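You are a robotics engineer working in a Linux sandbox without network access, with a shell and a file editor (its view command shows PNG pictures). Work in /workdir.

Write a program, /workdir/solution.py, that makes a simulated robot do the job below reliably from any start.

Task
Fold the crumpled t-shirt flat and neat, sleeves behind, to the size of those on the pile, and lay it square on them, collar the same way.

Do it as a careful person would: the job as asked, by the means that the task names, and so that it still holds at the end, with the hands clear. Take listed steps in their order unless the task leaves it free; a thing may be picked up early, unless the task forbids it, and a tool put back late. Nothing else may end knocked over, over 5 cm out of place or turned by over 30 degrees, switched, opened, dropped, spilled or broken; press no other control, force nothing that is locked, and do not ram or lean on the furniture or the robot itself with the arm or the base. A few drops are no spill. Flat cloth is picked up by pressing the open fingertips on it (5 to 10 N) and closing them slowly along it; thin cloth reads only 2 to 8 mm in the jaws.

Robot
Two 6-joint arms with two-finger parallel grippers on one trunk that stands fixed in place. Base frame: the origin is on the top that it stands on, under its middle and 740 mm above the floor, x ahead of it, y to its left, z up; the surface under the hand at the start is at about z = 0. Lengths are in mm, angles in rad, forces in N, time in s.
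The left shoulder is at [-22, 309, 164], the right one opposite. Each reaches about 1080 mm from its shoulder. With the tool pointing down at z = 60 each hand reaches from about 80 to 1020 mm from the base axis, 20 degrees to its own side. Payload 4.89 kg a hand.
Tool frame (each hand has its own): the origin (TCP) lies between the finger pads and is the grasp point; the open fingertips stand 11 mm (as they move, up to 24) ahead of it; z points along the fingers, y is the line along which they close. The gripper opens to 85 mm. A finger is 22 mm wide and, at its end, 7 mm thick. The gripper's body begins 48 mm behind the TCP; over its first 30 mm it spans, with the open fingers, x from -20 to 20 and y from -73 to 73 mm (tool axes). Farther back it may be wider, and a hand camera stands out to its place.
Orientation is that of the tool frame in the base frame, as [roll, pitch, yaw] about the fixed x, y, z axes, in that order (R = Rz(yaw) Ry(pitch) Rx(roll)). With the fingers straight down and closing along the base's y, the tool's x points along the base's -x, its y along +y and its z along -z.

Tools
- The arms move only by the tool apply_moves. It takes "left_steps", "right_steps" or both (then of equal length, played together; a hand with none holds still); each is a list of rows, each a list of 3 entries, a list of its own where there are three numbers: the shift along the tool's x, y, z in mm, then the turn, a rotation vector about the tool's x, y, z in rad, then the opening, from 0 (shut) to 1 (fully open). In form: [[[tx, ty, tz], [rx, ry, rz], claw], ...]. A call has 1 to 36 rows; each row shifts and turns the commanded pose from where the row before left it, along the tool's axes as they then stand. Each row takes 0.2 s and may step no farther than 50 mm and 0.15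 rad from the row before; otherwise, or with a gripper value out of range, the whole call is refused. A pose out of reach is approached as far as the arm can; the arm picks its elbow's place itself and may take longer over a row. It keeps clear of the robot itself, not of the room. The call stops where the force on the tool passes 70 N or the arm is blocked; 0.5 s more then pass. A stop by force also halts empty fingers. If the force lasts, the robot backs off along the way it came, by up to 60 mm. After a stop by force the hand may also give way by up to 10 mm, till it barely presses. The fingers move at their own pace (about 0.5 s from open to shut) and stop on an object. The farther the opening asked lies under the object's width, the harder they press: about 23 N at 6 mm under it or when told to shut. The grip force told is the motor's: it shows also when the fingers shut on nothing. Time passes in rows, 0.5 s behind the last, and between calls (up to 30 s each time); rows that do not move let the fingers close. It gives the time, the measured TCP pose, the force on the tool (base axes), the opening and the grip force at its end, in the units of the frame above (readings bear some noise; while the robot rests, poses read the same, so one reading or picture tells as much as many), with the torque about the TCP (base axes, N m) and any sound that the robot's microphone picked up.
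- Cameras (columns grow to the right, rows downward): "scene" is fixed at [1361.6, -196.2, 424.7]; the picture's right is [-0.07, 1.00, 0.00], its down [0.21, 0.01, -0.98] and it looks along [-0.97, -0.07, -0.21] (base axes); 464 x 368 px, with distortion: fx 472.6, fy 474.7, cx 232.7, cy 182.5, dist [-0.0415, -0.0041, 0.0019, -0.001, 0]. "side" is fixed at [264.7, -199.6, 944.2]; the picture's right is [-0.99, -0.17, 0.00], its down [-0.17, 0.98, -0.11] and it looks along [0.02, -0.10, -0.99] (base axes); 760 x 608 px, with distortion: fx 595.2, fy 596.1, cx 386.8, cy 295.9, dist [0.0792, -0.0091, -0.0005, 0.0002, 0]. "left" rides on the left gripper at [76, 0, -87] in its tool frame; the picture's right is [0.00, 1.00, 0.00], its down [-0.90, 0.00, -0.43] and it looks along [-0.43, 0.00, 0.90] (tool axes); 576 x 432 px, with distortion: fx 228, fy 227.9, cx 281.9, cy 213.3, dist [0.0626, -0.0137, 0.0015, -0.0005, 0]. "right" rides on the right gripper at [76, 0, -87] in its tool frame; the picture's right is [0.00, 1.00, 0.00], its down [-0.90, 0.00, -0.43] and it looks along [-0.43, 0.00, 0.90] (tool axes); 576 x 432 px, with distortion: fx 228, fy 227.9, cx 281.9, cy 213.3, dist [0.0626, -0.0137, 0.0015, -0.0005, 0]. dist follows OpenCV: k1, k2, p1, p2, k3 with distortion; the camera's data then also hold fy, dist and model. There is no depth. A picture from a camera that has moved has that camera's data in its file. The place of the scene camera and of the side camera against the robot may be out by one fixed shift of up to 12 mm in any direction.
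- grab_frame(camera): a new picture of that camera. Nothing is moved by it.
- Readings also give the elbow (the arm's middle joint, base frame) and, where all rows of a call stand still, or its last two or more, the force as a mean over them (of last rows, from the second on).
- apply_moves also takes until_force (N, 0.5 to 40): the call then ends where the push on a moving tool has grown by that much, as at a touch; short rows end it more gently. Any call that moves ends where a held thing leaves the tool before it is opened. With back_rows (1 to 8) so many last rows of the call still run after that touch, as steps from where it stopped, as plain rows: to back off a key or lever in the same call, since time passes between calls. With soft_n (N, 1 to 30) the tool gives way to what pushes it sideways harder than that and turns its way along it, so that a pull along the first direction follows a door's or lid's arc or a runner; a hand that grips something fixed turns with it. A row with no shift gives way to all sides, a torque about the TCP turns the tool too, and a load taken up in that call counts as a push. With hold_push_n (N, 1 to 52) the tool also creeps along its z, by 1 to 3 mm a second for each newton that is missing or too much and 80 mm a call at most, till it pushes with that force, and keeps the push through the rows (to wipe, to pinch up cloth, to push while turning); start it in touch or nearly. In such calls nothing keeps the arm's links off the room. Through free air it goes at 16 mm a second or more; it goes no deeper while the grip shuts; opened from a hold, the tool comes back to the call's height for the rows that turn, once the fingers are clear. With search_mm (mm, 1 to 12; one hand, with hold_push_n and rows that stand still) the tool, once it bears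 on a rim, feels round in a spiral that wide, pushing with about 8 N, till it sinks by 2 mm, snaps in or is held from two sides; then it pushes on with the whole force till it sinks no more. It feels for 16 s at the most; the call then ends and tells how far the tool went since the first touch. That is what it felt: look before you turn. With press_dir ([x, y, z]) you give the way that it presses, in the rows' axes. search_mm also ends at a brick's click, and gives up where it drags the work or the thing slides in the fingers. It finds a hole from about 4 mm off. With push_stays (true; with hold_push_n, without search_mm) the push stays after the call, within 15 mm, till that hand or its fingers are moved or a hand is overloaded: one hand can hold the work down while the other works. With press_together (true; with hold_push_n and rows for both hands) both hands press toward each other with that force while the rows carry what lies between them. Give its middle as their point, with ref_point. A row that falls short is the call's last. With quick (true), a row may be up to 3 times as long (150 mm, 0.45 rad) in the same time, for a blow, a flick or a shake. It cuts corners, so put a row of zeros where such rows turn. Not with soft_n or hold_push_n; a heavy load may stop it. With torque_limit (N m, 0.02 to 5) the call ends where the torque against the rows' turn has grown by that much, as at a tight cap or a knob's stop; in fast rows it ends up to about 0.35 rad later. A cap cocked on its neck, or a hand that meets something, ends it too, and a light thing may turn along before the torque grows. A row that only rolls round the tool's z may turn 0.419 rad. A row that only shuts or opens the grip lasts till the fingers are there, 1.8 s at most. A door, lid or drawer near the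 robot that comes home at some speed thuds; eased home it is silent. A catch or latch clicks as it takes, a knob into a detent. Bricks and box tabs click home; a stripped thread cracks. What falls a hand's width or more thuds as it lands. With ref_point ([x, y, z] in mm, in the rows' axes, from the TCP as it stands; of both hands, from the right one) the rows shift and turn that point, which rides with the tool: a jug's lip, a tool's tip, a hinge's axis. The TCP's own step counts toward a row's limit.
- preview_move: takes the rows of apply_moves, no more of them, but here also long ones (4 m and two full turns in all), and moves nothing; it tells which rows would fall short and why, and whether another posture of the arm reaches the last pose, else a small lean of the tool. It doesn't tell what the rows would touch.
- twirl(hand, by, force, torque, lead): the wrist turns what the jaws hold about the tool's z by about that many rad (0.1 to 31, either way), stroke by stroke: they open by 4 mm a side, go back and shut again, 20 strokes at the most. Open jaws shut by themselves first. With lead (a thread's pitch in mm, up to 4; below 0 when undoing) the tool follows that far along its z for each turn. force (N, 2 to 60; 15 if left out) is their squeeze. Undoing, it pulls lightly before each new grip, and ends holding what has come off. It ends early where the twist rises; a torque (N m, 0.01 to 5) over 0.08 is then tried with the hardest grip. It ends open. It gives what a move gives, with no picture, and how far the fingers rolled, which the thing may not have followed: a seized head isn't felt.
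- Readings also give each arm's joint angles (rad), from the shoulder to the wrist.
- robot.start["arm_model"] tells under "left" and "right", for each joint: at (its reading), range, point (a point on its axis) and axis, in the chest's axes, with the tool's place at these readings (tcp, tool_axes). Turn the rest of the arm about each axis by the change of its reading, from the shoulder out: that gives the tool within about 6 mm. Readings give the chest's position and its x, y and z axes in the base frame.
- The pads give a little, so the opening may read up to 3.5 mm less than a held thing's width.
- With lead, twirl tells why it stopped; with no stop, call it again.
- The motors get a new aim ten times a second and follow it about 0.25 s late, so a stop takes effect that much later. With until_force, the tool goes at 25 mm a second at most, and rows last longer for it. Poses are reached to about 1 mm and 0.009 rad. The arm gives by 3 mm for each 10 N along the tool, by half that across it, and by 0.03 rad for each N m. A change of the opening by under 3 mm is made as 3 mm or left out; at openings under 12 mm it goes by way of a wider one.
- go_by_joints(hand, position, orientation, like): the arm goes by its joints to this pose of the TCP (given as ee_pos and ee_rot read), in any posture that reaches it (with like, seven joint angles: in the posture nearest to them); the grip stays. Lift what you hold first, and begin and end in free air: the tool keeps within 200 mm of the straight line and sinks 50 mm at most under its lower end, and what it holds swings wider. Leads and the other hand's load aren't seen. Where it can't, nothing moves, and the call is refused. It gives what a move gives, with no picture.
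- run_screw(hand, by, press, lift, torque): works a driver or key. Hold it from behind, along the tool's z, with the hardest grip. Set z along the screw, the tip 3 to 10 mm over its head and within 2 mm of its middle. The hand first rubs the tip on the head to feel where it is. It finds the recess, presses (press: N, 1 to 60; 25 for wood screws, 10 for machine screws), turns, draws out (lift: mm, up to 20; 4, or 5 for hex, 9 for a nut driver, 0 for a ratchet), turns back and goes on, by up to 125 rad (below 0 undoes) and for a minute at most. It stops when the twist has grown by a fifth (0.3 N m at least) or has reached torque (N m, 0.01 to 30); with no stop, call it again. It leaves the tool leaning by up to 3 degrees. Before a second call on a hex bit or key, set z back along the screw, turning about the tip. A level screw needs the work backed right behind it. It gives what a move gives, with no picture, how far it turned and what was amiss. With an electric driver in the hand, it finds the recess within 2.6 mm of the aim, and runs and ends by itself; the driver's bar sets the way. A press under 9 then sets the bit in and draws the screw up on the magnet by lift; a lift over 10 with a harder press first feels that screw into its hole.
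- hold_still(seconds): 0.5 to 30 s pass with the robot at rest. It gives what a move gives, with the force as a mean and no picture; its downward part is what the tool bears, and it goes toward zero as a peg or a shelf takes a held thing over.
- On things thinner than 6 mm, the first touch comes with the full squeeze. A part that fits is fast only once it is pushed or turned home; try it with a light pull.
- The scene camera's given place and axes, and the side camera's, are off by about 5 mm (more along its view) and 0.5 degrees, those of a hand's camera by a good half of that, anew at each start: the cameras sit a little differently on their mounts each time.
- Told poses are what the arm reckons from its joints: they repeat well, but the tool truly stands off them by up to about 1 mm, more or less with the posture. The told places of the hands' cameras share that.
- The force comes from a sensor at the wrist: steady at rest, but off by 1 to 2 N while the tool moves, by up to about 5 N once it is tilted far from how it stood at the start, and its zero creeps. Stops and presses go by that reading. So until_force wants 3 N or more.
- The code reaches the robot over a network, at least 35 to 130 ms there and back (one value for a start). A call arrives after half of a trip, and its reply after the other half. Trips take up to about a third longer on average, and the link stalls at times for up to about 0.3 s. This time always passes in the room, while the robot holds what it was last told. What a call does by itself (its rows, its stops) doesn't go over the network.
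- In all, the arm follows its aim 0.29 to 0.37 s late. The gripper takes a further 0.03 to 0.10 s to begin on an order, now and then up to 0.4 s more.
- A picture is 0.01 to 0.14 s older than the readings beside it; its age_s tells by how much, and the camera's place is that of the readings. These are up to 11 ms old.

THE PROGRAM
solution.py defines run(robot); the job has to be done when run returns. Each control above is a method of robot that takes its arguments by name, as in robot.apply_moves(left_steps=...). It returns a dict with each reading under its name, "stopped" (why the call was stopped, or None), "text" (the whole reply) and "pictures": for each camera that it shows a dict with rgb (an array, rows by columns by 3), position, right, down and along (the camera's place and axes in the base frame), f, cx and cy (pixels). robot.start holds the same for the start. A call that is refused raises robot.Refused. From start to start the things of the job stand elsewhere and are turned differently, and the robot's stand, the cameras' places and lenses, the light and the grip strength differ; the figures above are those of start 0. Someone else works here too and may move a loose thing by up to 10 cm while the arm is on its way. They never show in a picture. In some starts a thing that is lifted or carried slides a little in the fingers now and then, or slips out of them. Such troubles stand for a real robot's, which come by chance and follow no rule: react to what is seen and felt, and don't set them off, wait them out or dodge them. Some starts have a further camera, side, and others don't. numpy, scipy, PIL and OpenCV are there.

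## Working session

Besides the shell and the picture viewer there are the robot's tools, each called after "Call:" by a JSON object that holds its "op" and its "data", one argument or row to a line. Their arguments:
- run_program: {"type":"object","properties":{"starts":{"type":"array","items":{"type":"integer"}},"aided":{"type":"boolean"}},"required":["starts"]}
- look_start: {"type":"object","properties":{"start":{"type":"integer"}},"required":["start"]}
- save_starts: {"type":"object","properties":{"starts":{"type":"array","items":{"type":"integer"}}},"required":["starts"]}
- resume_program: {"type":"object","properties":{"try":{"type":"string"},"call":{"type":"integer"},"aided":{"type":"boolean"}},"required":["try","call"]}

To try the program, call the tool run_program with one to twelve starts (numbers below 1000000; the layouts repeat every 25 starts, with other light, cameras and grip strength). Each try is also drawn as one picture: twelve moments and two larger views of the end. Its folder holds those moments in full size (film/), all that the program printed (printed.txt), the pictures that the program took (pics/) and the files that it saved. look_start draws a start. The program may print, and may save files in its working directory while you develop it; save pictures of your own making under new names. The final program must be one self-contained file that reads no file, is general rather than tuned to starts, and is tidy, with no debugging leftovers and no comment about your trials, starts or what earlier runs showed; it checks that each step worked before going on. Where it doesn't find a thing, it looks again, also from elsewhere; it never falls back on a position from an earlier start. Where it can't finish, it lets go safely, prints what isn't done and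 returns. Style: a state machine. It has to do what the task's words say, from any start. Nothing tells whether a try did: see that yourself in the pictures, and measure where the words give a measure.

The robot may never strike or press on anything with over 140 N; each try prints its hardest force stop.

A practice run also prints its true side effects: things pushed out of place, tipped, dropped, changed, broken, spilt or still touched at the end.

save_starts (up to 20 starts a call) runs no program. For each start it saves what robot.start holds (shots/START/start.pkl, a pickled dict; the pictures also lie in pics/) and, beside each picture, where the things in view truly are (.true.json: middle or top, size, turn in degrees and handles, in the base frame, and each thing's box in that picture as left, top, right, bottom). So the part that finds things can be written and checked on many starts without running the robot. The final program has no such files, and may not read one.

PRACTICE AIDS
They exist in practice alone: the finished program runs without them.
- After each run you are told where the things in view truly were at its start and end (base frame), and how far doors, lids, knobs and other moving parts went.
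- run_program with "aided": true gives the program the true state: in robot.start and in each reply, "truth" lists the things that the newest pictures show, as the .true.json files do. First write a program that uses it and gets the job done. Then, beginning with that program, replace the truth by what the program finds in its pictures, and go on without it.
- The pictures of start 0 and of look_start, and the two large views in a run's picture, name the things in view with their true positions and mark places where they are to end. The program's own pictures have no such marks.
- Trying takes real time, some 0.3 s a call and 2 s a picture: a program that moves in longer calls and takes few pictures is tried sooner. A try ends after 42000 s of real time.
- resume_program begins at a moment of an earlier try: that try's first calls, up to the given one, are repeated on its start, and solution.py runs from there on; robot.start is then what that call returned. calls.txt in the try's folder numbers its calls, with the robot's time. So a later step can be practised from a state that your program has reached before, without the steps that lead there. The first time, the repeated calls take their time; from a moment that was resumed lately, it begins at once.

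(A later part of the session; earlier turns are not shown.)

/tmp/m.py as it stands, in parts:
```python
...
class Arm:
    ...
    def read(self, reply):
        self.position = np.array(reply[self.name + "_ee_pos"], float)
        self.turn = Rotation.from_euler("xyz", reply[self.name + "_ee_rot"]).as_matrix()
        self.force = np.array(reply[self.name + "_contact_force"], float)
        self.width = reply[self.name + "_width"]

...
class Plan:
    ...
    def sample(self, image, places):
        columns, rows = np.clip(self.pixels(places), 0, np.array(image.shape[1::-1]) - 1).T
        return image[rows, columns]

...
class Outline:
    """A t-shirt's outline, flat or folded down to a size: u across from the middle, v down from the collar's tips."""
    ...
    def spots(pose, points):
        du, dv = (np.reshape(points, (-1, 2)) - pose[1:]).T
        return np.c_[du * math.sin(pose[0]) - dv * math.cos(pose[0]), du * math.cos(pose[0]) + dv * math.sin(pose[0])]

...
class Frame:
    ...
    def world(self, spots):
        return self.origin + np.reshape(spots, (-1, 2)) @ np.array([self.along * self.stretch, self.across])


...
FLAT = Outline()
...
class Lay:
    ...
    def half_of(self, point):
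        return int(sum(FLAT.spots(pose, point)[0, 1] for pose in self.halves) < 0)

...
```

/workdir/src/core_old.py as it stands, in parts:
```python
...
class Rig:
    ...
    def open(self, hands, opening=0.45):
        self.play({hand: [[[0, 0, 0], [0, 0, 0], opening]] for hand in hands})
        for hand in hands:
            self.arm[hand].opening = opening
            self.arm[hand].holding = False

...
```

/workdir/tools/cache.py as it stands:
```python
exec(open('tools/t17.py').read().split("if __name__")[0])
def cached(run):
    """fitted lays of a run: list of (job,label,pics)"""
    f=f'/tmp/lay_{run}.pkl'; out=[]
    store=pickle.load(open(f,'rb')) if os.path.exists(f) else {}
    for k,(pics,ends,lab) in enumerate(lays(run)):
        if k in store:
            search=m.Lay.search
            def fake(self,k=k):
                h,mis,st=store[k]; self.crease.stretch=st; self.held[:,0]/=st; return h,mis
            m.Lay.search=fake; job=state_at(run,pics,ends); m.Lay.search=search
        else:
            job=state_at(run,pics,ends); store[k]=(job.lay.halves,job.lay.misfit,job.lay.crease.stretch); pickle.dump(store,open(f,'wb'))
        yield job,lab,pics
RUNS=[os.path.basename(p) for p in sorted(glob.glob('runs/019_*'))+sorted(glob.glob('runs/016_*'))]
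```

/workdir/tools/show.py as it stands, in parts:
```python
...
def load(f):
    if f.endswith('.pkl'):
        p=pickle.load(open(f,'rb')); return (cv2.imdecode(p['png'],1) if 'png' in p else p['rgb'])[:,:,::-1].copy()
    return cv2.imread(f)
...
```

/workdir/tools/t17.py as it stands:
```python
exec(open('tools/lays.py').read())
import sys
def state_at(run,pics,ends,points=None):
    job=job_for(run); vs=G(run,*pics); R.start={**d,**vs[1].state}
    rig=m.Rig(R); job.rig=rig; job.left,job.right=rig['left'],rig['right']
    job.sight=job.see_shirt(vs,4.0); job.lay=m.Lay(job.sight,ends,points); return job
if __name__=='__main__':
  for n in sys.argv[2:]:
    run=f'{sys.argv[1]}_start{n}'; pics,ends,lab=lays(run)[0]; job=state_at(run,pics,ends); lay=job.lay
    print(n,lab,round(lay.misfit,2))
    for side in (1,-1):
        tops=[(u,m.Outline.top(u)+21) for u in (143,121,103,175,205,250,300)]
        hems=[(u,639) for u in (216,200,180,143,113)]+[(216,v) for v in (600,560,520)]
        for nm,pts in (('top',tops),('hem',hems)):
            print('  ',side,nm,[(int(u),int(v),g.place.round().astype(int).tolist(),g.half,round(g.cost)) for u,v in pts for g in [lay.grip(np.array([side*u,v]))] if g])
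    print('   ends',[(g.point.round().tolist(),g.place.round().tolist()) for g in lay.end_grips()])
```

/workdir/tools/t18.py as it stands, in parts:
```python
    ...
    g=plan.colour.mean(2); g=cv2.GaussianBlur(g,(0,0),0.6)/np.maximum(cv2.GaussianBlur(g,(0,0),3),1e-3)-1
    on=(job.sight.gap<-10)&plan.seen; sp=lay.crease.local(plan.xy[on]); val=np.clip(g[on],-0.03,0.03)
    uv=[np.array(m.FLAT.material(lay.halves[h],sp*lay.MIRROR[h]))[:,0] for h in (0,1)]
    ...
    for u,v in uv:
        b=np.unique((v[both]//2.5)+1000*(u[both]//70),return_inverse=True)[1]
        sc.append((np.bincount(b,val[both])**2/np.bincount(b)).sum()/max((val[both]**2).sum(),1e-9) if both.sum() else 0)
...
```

View /workdir/view/a.png

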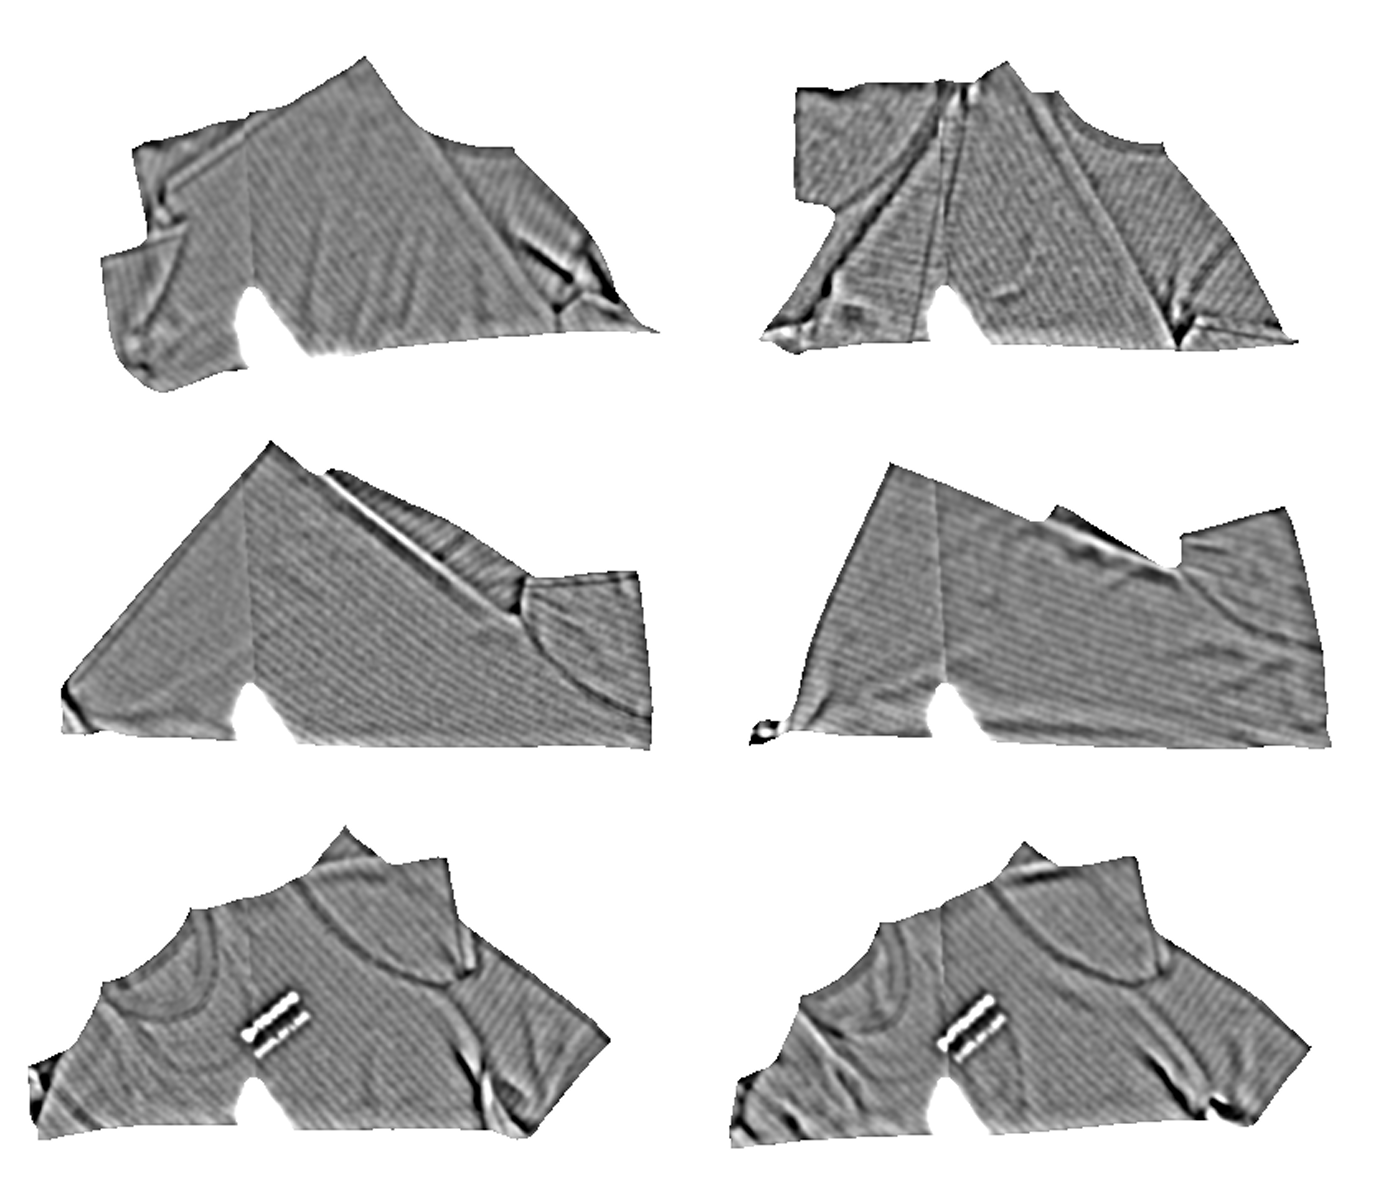

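```bash
cd /workdir; sed -i 's/on=(job.sight.gap<-10)&plan.seen;/on=(job.sight.gap<-10)\&plan.seen; on[::2]=False;/; s/(v\[both\]\/\/2.5)+1000\*(u\[both\]\/\/70)/(u[both]\/\/2.5)+1000*(v[both]\/\/60)/' tools/t18.py; rm view/a.png; time python3 tools/t18.py | cut -c1-100 | grep -v "ang -\?[0-9] \|ang -\?[12][0-9] "; ls view/a.png
```

```text
9_start25 3 mis 0.33 n 11528 ang -60 neckhalf 0 [0.19 0.37] collar True
9_start25 7 mis 0.18 n 8522 ang 85 neckhalf 1 [0.1  0.25] collar True
9_start26 3 mis 0.34 n 11256 ang -66 neckhalf 0 [0.23 0.22] collar True
9_start26 7 mis 0.45 n 11065 ang 89 neckhalf 0 [0.27 0.17] collar True
9_start27 3 mis 0.24 n 8436 ang -70 neckhalf 0 [0.29 0.24] collar True
9_start27 5 mis 0.18 n 10629 ang -72 neckhalf 0 [0.44 0.1 ] collar True
9_start28 3 mis 0.35 n 11174 ang -62 neckhalf 0 [0.24 0.24] collar True
9_start28 5 mis 0.40 n 9870 ang -77 neckhalf 1 [0.3  0.14] collar True
9_start29 3 mis 0.30 n 11841 ang -60 neckhalf 0 [0.16 0.38] collar True
9_start29 5 mis 0.18 n 8674 ang -42 neckhalf 1 [0.55 0.23] collar False
9_start30 3 mis 0.36 n 10658 ang -69 neckhalf 0 [0.27 0.29] collar True
9_start30 5 mis 0.23 n 11935 ang -75 neckhalf 1 [0.53 0.07] collar False
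9_start31 3 mis 0.34 n 11085 ang -67 neckhalf 0 [0.27 0.28] collar True
9_start31 7 mis 0.22 n 8747 ang -50 neckhalf 0 [0.26 0.35] collar False
9_start33 5 mis 0.36 n 9790 ang 82 neckhalf 1 [0.19 0.29] collar True
9_start33 7 mis 0.30 n 11244 ang -89 neckhalf 0 [0.13 0.3 ] collar False
9_start34 3 mis 0.38 n 11509 ang -66 neckhalf 0 [0.24 0.28] collar True
9_start34 5 mis 0.20 n 8639 ang -78 neckhalf 0 [0.28 0.09] collar False
9_start34 8 mis 0.27 n 6637 ang -85 neckhalf 0 [0.38 0.19] collar True
9_start35 3 mis 0.35 n 9942 ang -62 neckhalf 0 [0.32 0.22] collar True
9_start35 7 mis 0.24 n 10658 ang -85 neckhalf 1 [0.42 0.28] collar True
9_start36 3 mis 0.18 n 12050 ang -56 neckhalf 0 [0.09 0.39] collar True
9_start36 6 mis 0.15 n 9991 ang -84 neckhalf 0 [0.2  0.38] collar True
9_start37 3 mis 0.33 n 11803 ang -63 neckhalf 0 [0.13 0.36] collar True
9_start37 7 mis 0.24 n 10334 ang 87 neckhalf 0 [0.31 0.39] collar True
6_start13 3 mis 0.24 n 11284 ang -82 neckhalf 1 [0.14 0.44] collar True
6_start14 3 mis 0.34 n 10308 ang -78 neckhalf 1 [0.14 0.34] collar True
6_start15 3 mis 0.26 n 11025 ang -89 neckhalf 1 [0.14 0.38] collar True
6_start15 6 mis 0.25 n 12484 ang -71 neckhalf 0 [0.33 0.17] collar True
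6_start16 3 mis 0.29 n 11018 ang -77 neckhalf 1 [0.14 0.44] collar True
6_start17 3 mis 0.26 n 11334 ang -68 neckhalf 1 [0.15 0.38] collar True
6_start18 3 mis 0.22 n 11111 ang -82 neckhalf 1 [0.13 0.43] collar True
6_start19 3 mis 0.30 n 11416 ang -71 neckhalf 1 [0.11 0.42] collar True
6_start20 3 mis 0.26 n 10650 ang -83 neckhalf 1 [0.12 0.4 ] collar True
6_start21 3 mis 0.18 n 11250 ang -71 neckhalf 1 [0.11 0.49] collar True
6_start22 3 mis 0.30 n 10782 ang -86 neckhalf 1 [0.29 0.14] collar False
6_start23 3 mis 0.31 n 10513 ang 77 neckhalf 0 [0.45 0.12] collar True
6_start24 3 mis 0.32 n 10938 ang -77 neckhalf 1 [0.13 0.42] collar True
view/a.png
real	1m21.642s
user	2m10.068s
sys	0m4.156s
```

View /workdir/view/a.png

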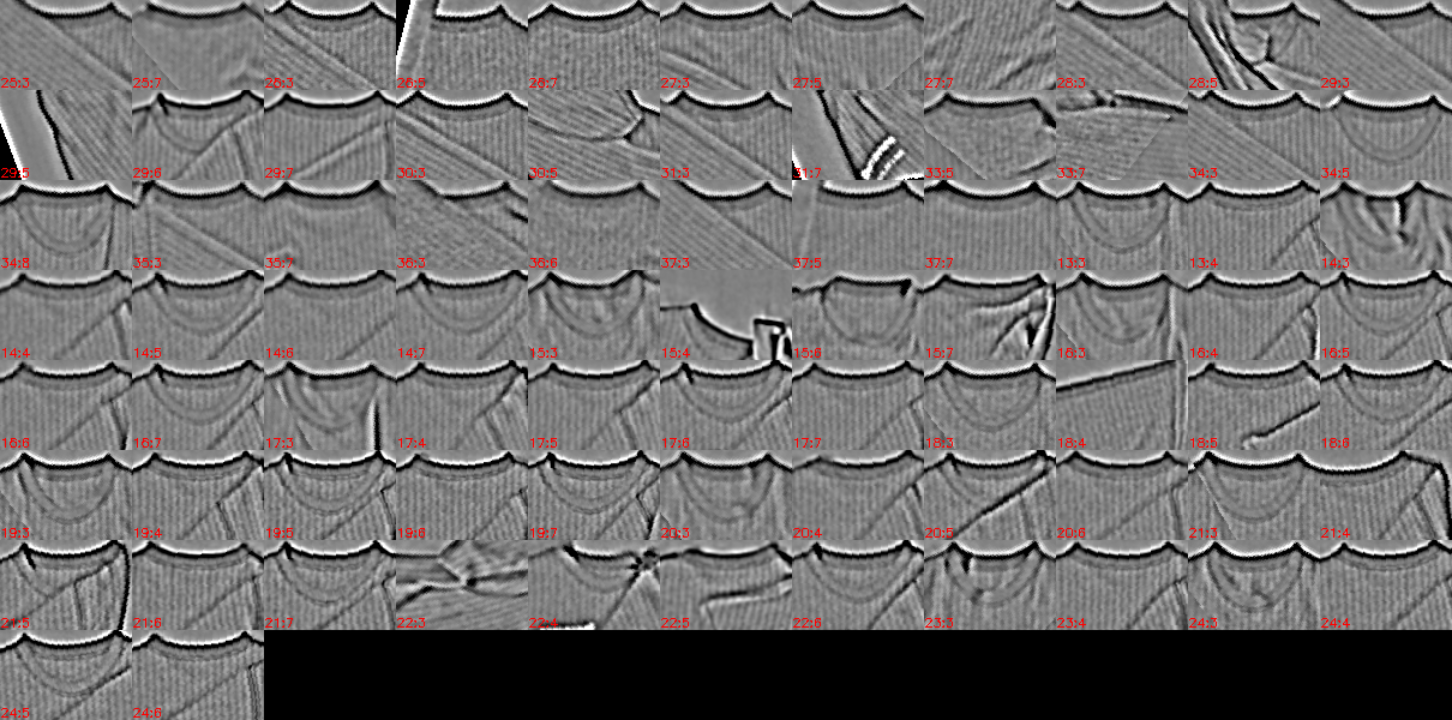

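```bash
cd /workdir; cat > tools/t19.py <<'E'
exec(open('tools/cache.py').read())
crops={}
for run in RUNS:
  for job,lab,pics in cached(run):
    lay=job.lay; plan=job.sight.plan
    if lay.misfit>0.52 or lay.collar is None: continue
    g=plan.colour.mean(2); g=(cv2.GaussianBlur(g,(0,0),0.6)/np.maximum(cv2.GaussianBlur(g,(0,0),3),1e-3)-1).astype('f4')
    h=lay.half_of(m.Outline.NECK); U,Vv=np.meshgrid(np.arange(-110,111,1.),np.arange(-10,140,1.))
    pl=lay.crease.world(m.FLAT.spots(lay.collar,np.c_[U.ravel(),Vv.ravel()])*lay.MIRROR[h])
    crops[run[9:]+':'+lab.split()[0]]=plan.sample(g,pl).reshape(U.shape)
pickle.dump(crops,open('/tmp/crops.pkl','wb'))
E
python3 tools/t19.py; cat > tools/t20.py <<'E'
import pickle,numpy as np
C=pickle.load(open('/tmp/crops.pkl','rb'))
up='13:3 14:5 14:7 16:5 16:7 17:6 18:3 18:6 19:3 19:5 19:7 21:3 21:7 22:6 24:5 29:6 34:5 34:8 20:5 21:5 15:3 16:3 20:3 23:3 24:3 15:6'.split()
A=np.mean([np.clip(C[k],-.04,.04) for k in up[:18] if k in C],0); A=(A+A[:,::-1])/2
for u in (0,15,30,45,55,65,75):
    c=A[:,110+u]; v=[i-10 for i in range(38,130) if c[i]==c[i-5:i+6].min() and c[i]<-0.003]; print(u,v,[round(float(c[i+10]),3) for i in v])
t=np.radians(np.linspace(-62,62,41))
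def score(c):
    best=-9
    for du in range(-6,7,3):
      for dv in range(-10,11,2):
        s=0
        for a,b in ((84,90),(66,70)):
            u=np.round(a*np.sin(t)+du+110).astype(int); v=np.round(5+b*np.cos(t)+dv+10).astype(int)
            s-=np.clip(c[v,u],-.02,.02).mean()/2
        best=max(best,s)
    return best*1000
print('up',sorted((round(float(score(C[k])),1),k) for k in C if k in up))
print('down',sorted((round(float(score(C[k])),1),k) for k in C if k not in up)[-16:])
E
python3 tools/t20.py
```

```text
0 [33, 73, 94] [-0.029, -0.008, -0.016]
15 [33, 70, 88] [-0.021, -0.007, -0.01]
30 [30, 60, 83, 103] [-0.017, -0.008, -0.01, -0.004]
45 [29, 50, 75] [-0.017, -0.007, -0.005]
55 [45, 68, 85, 102] [-0.005, -0.007, -0.004, -0.004]
65 [58, 78] [-0.01, -0.008]
75 [44] [-0.017]
up [(1.3, '15:6'), (6.8, '21:5'), (7.1, '19:3'), (7.2, '16:3'), (7.5, '24:3'), (7.6, '20:5'), (7.7, '23:3'), (8.2, '34:8'), (8.9, '13:3'), (9.2, '20:3'), (10.1, '21:7'), (10.4, '15:3'), (10.7, '29:6'), (11.3, '21:3'), (11.5, '22:6'), (11.8, '18:3'), (11.9, '16:5'), (12.1, '16:7'), (12.1, '19:7'), (12.7, '17:6'), (12.8, '18:6'), (12.9, '19:5'), (13.4, '14:5'), (13.9, '14:7'), (15.5, '24:5')]
down [(2.9, '20:4'), (3.2, '15:7'), (3.3, '35:3'), (3.4, '17:4'), (3.4, '28:5'), (3.7, '37:5'), (4.4, '31:3'), (4.6, '26:3'), (4.7, '36:6'), (5.4, '27:3'), (5.5, '29:7'), (5.9, '28:3'), (6.0, '22:5'), (7.4, '30:3'), (8.0, '14:3'), (8.4, '17:3')]
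```

```bash
cd /workdir; sed -n '/66.1 survey>/,/98.9 survey>/p' runs/019_start36/log.txt | cut -c1-170; echo; grep -h "push" runs/019_*/log.txt | awk '{print $5,$4}' | sort | cut -d' ' -f1 | uniq -c | head -0; grep -B3 -A1 "STOP stopped in row [14] " runs/019_start3[14]/log.txt | cut -c1-230; cat tools/mock.py | head -120
```

```text
   3 t=66.1 survey>take_side mis 0.18 lw False up None
-- take_side at call 29
#30 [ 2546] t=70.9 take_side n=14  L[495 -398 28] w35.9 F[0.2 -0.3 3.2] R[312 -637 28] w36.3 F[-0.4 0.4 1.0] 
#31 [ 3322] t=83.3 take_side n=9 push L[495 -398 26] w0.0 F[1.3 -0.6 6.7] R[312 -638 28] w9.0 F[-0.3 -1.9 7.7] 
#32 [ 3417] t=85.0 take_side n=5  L[488 -402 28] w41.7 F[-0.4 -0.1 6.7] R[312 -638 28] w9.0 F[0.0 -1.5 7.1] 
#33 [ 3642] t=88.5 take_side n=9 push L[488 -402 27] w0.0 F[-0.2 1.7 7.8] R[312 -638 28] w9.0 F[-0.4 -1.7 7.5] 
#34 [ 3731] t=90.2 take_side n=5  L[481 -406 29] w46.8 F[0.5 -1.0 5.0] R[312 -638 28] w9.0 F[-0.1 -1.6 7.3] 
#35 [ 3903] t=93.5 take_side n=10 push L[482 -406 28] w0.0 F[-1.0 -0.3 7.9] R[312 -638 28] w9.0 F[-0.2 -1.6 7.2] 
#36 [ 4003] t=95.6 take_side n=1  L[482 -406 30] w35.9 F[0.9 -1.3 2.4] R[312 -638 28] w35.9 F[-0.4 0.0 0.6] 
-- survey at call 36
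#37 [ 4051] t=98.9 survey n=13  L[301 -80 556] w35.9 F[0.4 0.0 -0.7] R[329 -578 558] w36.3 F[-0.4 -0.2 0.2] 
#38 pic 10 left survey ([[555, -471, 14], [354, -53, 2], [490, -194, 8], [186, -771, 8], [423, -555, 2]], 0.52)
#39 pic 11 right survey ([[555, -471, 14], [354, -53, 2], [490, -194, 8], [186, -771, 8], [423, -555, 2]], 0.52)
   halves [[-2.1, 40.0, 293.0], [-2.06, 40.0, 325.0]] 0.97
   4 t=98.9 survey>draw_out mis 0.20 lw False up None

runs/019_start31/log.txt-#41 [ 4373] t=110.9 spread n=9  L[601 -119 568] w3.2 F[0.8 0.3 0.5] R[600 -579 568] w5.6 F[0.2 0.3 0.2] 
runs/019_start31/log.txt-#42 [ 4410] t=111.8 spread n=1  L[601 -95 567] w3.2 F[0.8 -1.1 0.5] R[600 -603 568] w5.6 F[0.6 0.7 0.5] 
runs/019_start31/log.txt-#43 [ 4447] t=112.7 spread n=1  L[601 -72 567] w3.2 F[0.5 -2.2 0.9] R[600 -626 568] w5.3 F[0.7 2.1 -0.1] 
runs/019_start31/log.txt:#44 [ 4485] t=113.7 spread n=1  L[600 -47 567] w3.2 F[0.8 -0.5 -0.1] R[601 -651 569] w0.0 F[0.4 0.1 0.5] STOP stopped in row 1 (right hand): the held thing left the tool; the commanded pose is now the
runs/019_start31/log.txt--- recover at call 44
--
runs/019_start34/log.txt-#53 [ 4426] t=119.9 draw_out n=5  L[419 300 447] w35.5 F[-0.6 -0.7 0.5] R[526 -588 27] w41.2 F[0.3 -0.1 0.7] 
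runs/019_start34/log.txt-#54 [ 4760] t=128.0 draw_out n=9 push L[419 300 447] w35.5 F[-0.6 -0.5 0.6] R[526 -588 27] w7.9 F[-1.0 0.3 7.9] 
runs/019_start34/log.txt--- lay_rope at call 54
runs/019_start34/log.txt:#55 [ 4807] t=129.4 lay_rope n=12  L[419 300 447] w35.5 F[-0.4 -0.5 0.7] R[486 -500 236] w0.0 F[0.6 -0.1 0.2] STOP stopped in row 4 (right hand): the held thing left the tool; the commanded pose is now the
runs/019_start34/log.txt--- recover at call 55
"""Stand-in for the robot: kinematics, clearances and a paper-like cloth."""
import sys,pickle,json,os,numpy as np,importlib.util,cv2,math
sys.path.insert(0,'/workdir/tools')
from kin import Kin
from scipy.spatial.transform import Rotation as Rot
from scipy.spatial import cKDTree
SIDE=np.array([(0,17),(45,12),(78,0),(93,18),(206,68),(365,185),(277,307),(236,283),(236,660)],float)
POLY=np.r_[SIDE,SIDE[:0:-1]*[-1,1]]
G=np.stack(np.meshgrid(np.arange(-366,367,3.),np.arange(0,661,3.)),-1).reshape(-1,2)
G=G[[cv2.pointPolygonTest(POLY.astype('f4'),tuple(map(float,p)),False)>=0 for p in G]]
def nrm(v): return v/np.linalg.norm(v)
class Mock:
    class Refused(Exception): pass
    def __init__(s,n,m):
        d=pickle.load(open(f'/workdir/shots/{n}/start.pkl','rb')); s.start=d; s.m=m; s.rng=np.random.default_rng(n)
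        d['truth']=json.load(open(f'/workdir/shots/{n}/pics/000_side.true.json'))['things']
        s.K={h:Kin(d['arm_model'][h],np.array(d['chest position'])) for h in('left','right')}
        s.q={h:s.K[h].at.copy() for h in s.K}; s.p={h:np.array(d[h+'_ee_pos']) for h in s.K}; s.R={h:Rot.from_euler('xyz',d[h+'_ee_rot']).as_matrix() for h in s.K}
        s.w={h:85. for h in s.K}; s.t=0; s.arms={h:m.Arm(h,d) for h in s.K}
        t=[t for t in d['truth'] if 'neck' in t][0]
        s.P=np.array(t['centre'][:2])+(G-[0,330])*[.5,.55]; s.hold={}; s.top={}; s.w0={}; s.face=0; s.pile=np.array([161,244 if n%25 in(9,20) else 294.]); s.f={h:np.zeros(3) for h in s.K}
    def rep(s,stopped=None):
        r={'stopped':stopped,'text':'','time':round(s.t,1),'pictures':{}}
        for h in s.K:
            r[h+'_ee_pos']=s.p[h].round(1).tolist(); r[h+'_ee_rot']=Rot.from_matrix(s.R[h]).as_euler('xyz').tolist()
            q=s.q[h]; r[h+'_joint angles']=[q[0],q[1],0,*q[2:]]; r[h+'_contact_force']=s.f[h].tolist(); r[h+'_width']=s.w[h]
        return r
    def cloth(s):
        hs=list(s.hold)
        if len(hs)==1 and s.top[hs[0]]>700:
            h=hs[0]; d=np.linalg.norm(G-G[s.hold[h]],axis=1); e=G[d.argmax()]-G[s.hold[h]]; c=(G-G[s.hold[h]])@nrm(e[::-1]*[1,-1])
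            s.P=s.p[h][:2]+np.c_[c*0.22,20-d*0.97]; s.face=0
        if len(hs)==2:
            a,b=G[s.hold['left']],G[s.hold['right']]; A,B=s.p['left'][:2],s.p['right'][:2]
            T=max(0,np.linalg.norm(A-B)-np.linalg.norm(a-b)+20)*0.15; u=np.r_[nrm(A-B),0]; s.f={'left':-T*u,'right':T*u}
            e=nrm(a-b+1e-6); E=nrm(A-B); c=(G-b)@(e[::-1]*[1,-1])
            tag=s.dev.tag; U=np.where(abs(G[:,0])>140,np.sign(G[:,0])*280-G[:,0],G[:,0]); n=E[::-1]*[1,-1]
            if tag in('stack','restack'):
                s.f={h:np.zeros(3) for h in s.K}
                s.P=(A+B)/2+np.outer(np.where(G[:,1]<363,G[:,1],np.maximum(726-G[:,1],100))-61,n)+np.outer(U,E); s.face=1
            elif tag=='fold_across':
                s.f={h:np.zeros(3) for h in s.K}
                if s.p['left'][2]>200:
                    s.tip=np.array([(A+B)[0]/2-25,-300.]); s.P=s.tip+np.c_[U,np.minimum(G[:,1],450)]
                elif hasattr(s,'tip'): s.P=s.tip+np.c_[U,np.where(G[:,1]<352,G[:,1],np.maximum(704-G[:,1],55))]
            elif tag=='spread' and min(s.top.values())>400:
                if s.w0.get('laid'): pass
                else:
                    s.P=(A+B)/2+np.outer((G-(a+b)/2)@e,E)+np.outer(abs(c)-26*(abs(c)>0),n); s.face=-np.sign(a[0])
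                    if s.p['left'][2]<60: s.w0={'laid':1,'B':B.copy(),'P':s.P.copy()}
            elif tag=='fold_far_side' and min(s.top.values())>45:
                g=nrm(np.array([s.P0[G[:,0]==0][-1]-s.P0[G[:,0]==0][0]])[0]); n=g[::-1]*[1,-1]
                mid=(s.at+B)/2@n-11; d=s.P0@n-mid; s.P=s.P0-2*np.outer(np.maximum(d,0),n)
        else: s.f={h:np.zeros(3) for h in s.K}; s.w0={}
    def apply_moves(s,**kw):
        k=3 if kw.get('quick') else 1
        ns=[len(kw[h+'_steps']) for h in s.K if h+'_steps' in kw]; assert len(set(ns))==1 and 1<=ns[0]<=36
        s.t+=0.2*ns[0]+0.8+(1 if 'hold_push_n' in kw else 0)
        bad={h:[] for h in s.K}; near=(999,); pole=(999,); back=(999,); stopped=None
        for i in range(ns[0]):
            for h in s.K:
                if h+'_steps' not in kw: continue
                d,rv,o=kw[h+'_steps'][i]
                assert np.linalg.norm(d)<=50*k+1e-6 and np.linalg.norm(rv)<=0.15*k and 0<=o<=1,(d,rv,o)
                s.p[h]=s.p[h]+s.R[h]@d; s.R[h]=s.R[h]@Rot.from_rotvec(rv).as_matrix()
                if o>0: s.hold.pop(h,None)
                elif 'hold_push_n' in kw:
                    dd=np.linalg.norm(s.P-s.p[h][:2],axis=1)
                    if dd.min()<10:
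                        c=np.flatnonzero(dd<dd.min()+2.5); s.hold[h]=c[np.argmin(abs(G[c,0]))]; s.top[h]=0; s.at=s.p['right'][:2].copy(); s.P0=s.P.copy()
                        nr=lambda u,v:np.linalg.norm(G-[u,v],axis=1).argmin()
                        if s.dev.tag=='draw_out': s.sg=s.rng.choice([-1,1]); s.hold[h]=nr(s.sg*222,520)
                        if s.dev.tag=='take_ends': s.hold[h]=nr(s.sg*222,520) if h=="left" else nr(-s.sg*310,215)
                s.w[h]=round(o*85,1) if o>0 else (8.0 if s.dev.tag in('take_hem','take_packet') else 3.0)*(h in s.hold)
                if h in s.hold: s.top[h]=max(s.top[h],s.p[h][2])
                s.q[h],e=s.K[h].ik(s.p[h],s.R[h],s.q[h])
                W=s.p[h]-242*s.R[h][:,2]; rr=np.linalg.norm((W-s.K[h].pt[0])[:2])
                if e>2 or rr<np.interp(s.p[h][2],[300,600],[258,170]) or abs(np.sin(s.q[h][4]))<0.25: bad[h].append((s.p[h].round().tolist(),round(e),round(rr),s.q[h].round(2).tolist()))
                if 'until_force' in kw and s.p[h][2]<59: stopped='touch'
            r=s.rep()
            for a in s.arms.values(): a.read(r)
            L={h:a.limbs() for h,a in s.arms.items()}
            near=min(near,(round(s.m.clearance(L['left'],L['right'])),i,s.p['left'].round().tolist(),s.p['right'].round().tolist()))
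            for h in L: pole=min(pole,(round(s.m.clearance(L[h],[(np.array([0,0,0.]),np.array([0,0,60.]),45),(np.array([-60,0,105.]),np.array([45,0,105.]),33),(np.array([0,0,100.]),np.array([-120,0,800.]),18)])),h,s.p[h].round().tolist()))
            for h in L: back=min(back,(round(min(min(a[0],b[0])-r for a,b,r in L[h])),h,s.p[h].round().tolist()))
            if stopped: break
        s.cloth(); s.n=getattr(s,'n',0)+1
        for h in s.K:
            if bad[h]: print('  REACH',round(s.t),s.dev.tag,h,len(bad[h]),bad[h][0],bad[h][-1])
        if near[0]<40: print('  ARMS',round(s.t),s.dev.tag,near)
        if back[0]<-238: print('  BACK',round(s.t),s.dev.tag,back)
        if pole[0]<25: print('  POLE',round(s.t),s.dev.tag,pole)
        return s.rep(stopped)
    def grab_frame(s,camera):
        p=dict(s.start['pictures'][camera])
        if camera in s.K:
            R=s.R[camera]; p['position']=s.p[camera]+R@[76,0,-87]; p['right']=R@[0,1,0]; p['down']=R@[-.903,0,-.43]; p['along']=R@[-.43,0,.903]; p['dist']=np.zeros(5)
            v,u=np.mgrid[:432,:576]; ray=((u-p['cx'])/p['f'])[...,None]*p['right']+((v-p['cy'])/p.get('fy',p['f']))[...,None]*p['down']+p['along']
            def px(P): return np.round((np.asarray(P)[...,::-1]+[1200,400])/2).astype('i4')
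            tex=np.full((700,1100,3),(205,198,178),'u1'); m=np.zeros((700,1100),'u1'); q=np.clip(px(s.P),0,[1099,699]); m[q[:,1],q[:,0]]=1
            tex[cv2.morphologyEx(m,cv2.MORPH_CLOSE,np.ones((4,4),'u1'))>0]=(58,92,145)
            if s.face>0:
                q=np.clip(px(s.P[(abs(abs(G[:,0])-70)<45)&(abs(G[:,1]-200)<12)]),0,[1099,699]); m[:]=0; m[q[:,1],q[:,0]]=1; tex[cv2.dilate(m,np.ones((2,2),'u1'))>0]=(200,200,200)
            tex[475:]=(120,125,128)
            pl=np.zeros((700,1100),'u1'); cv2.fillPoly(pl,[px(s.pile+s.m.Outline(272,358).corners[:,::-1]+[6,0])],1)
            def hit(z):
                P=p['position']-ray*((p['position'][2]-z)/np.minimum(ray[...,2:],-1e-3)); return ((P[...,1]+1200)/2).astype('f4'),((P[...,0]+400)/2).astype('f4')
            p['rgb']=cv2.remap(tex,*hit(4),1,borderValue=(120,125,128)); p['rgb'][cv2.remap(pl,*hit(29),0)>0]=(58,92,145)
        r=s.rep(); r['pictures']={camera:p}
        t=dict([t for t in s.start['truth'] if 'neck' in t][0]); at=lambda u,v:[*s.P[np.linalg.norm(G-[u,v],axis=1).argmin()],5]
        t['own_corners']=[at(-230,655),at(230,655),at(360,185),at(-360,185)]; t['neck']=at(0,18); r['truth']=[t]; return r
    def preview_move(s,**kw): return {'text':'every row is in reach'}
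    def hold_still(s,seconds): s.t+=seconds; return s.rep()
if __name__=='__main__':
    spec=importlib.util.spec_from_file_location('solution','/workdir/solution.py'); m=importlib.util.module_from_spec(spec); spec.loader.exec_module(m)
    for n in sys.argv[1:]:
        os.system(f'rm -rf /tmp/mock{n}; mkdir -p /tmp/mock{n}'); os.chdir(f'/tmp/mock{n}')
        r=Mock(int(n),m); r.dev=type('D',(),{'tag':''})
        if hasattr(m,'DevRobot'):
            init=getattr(m,'_init',m.DevRobot.__init__); m._init=init
```

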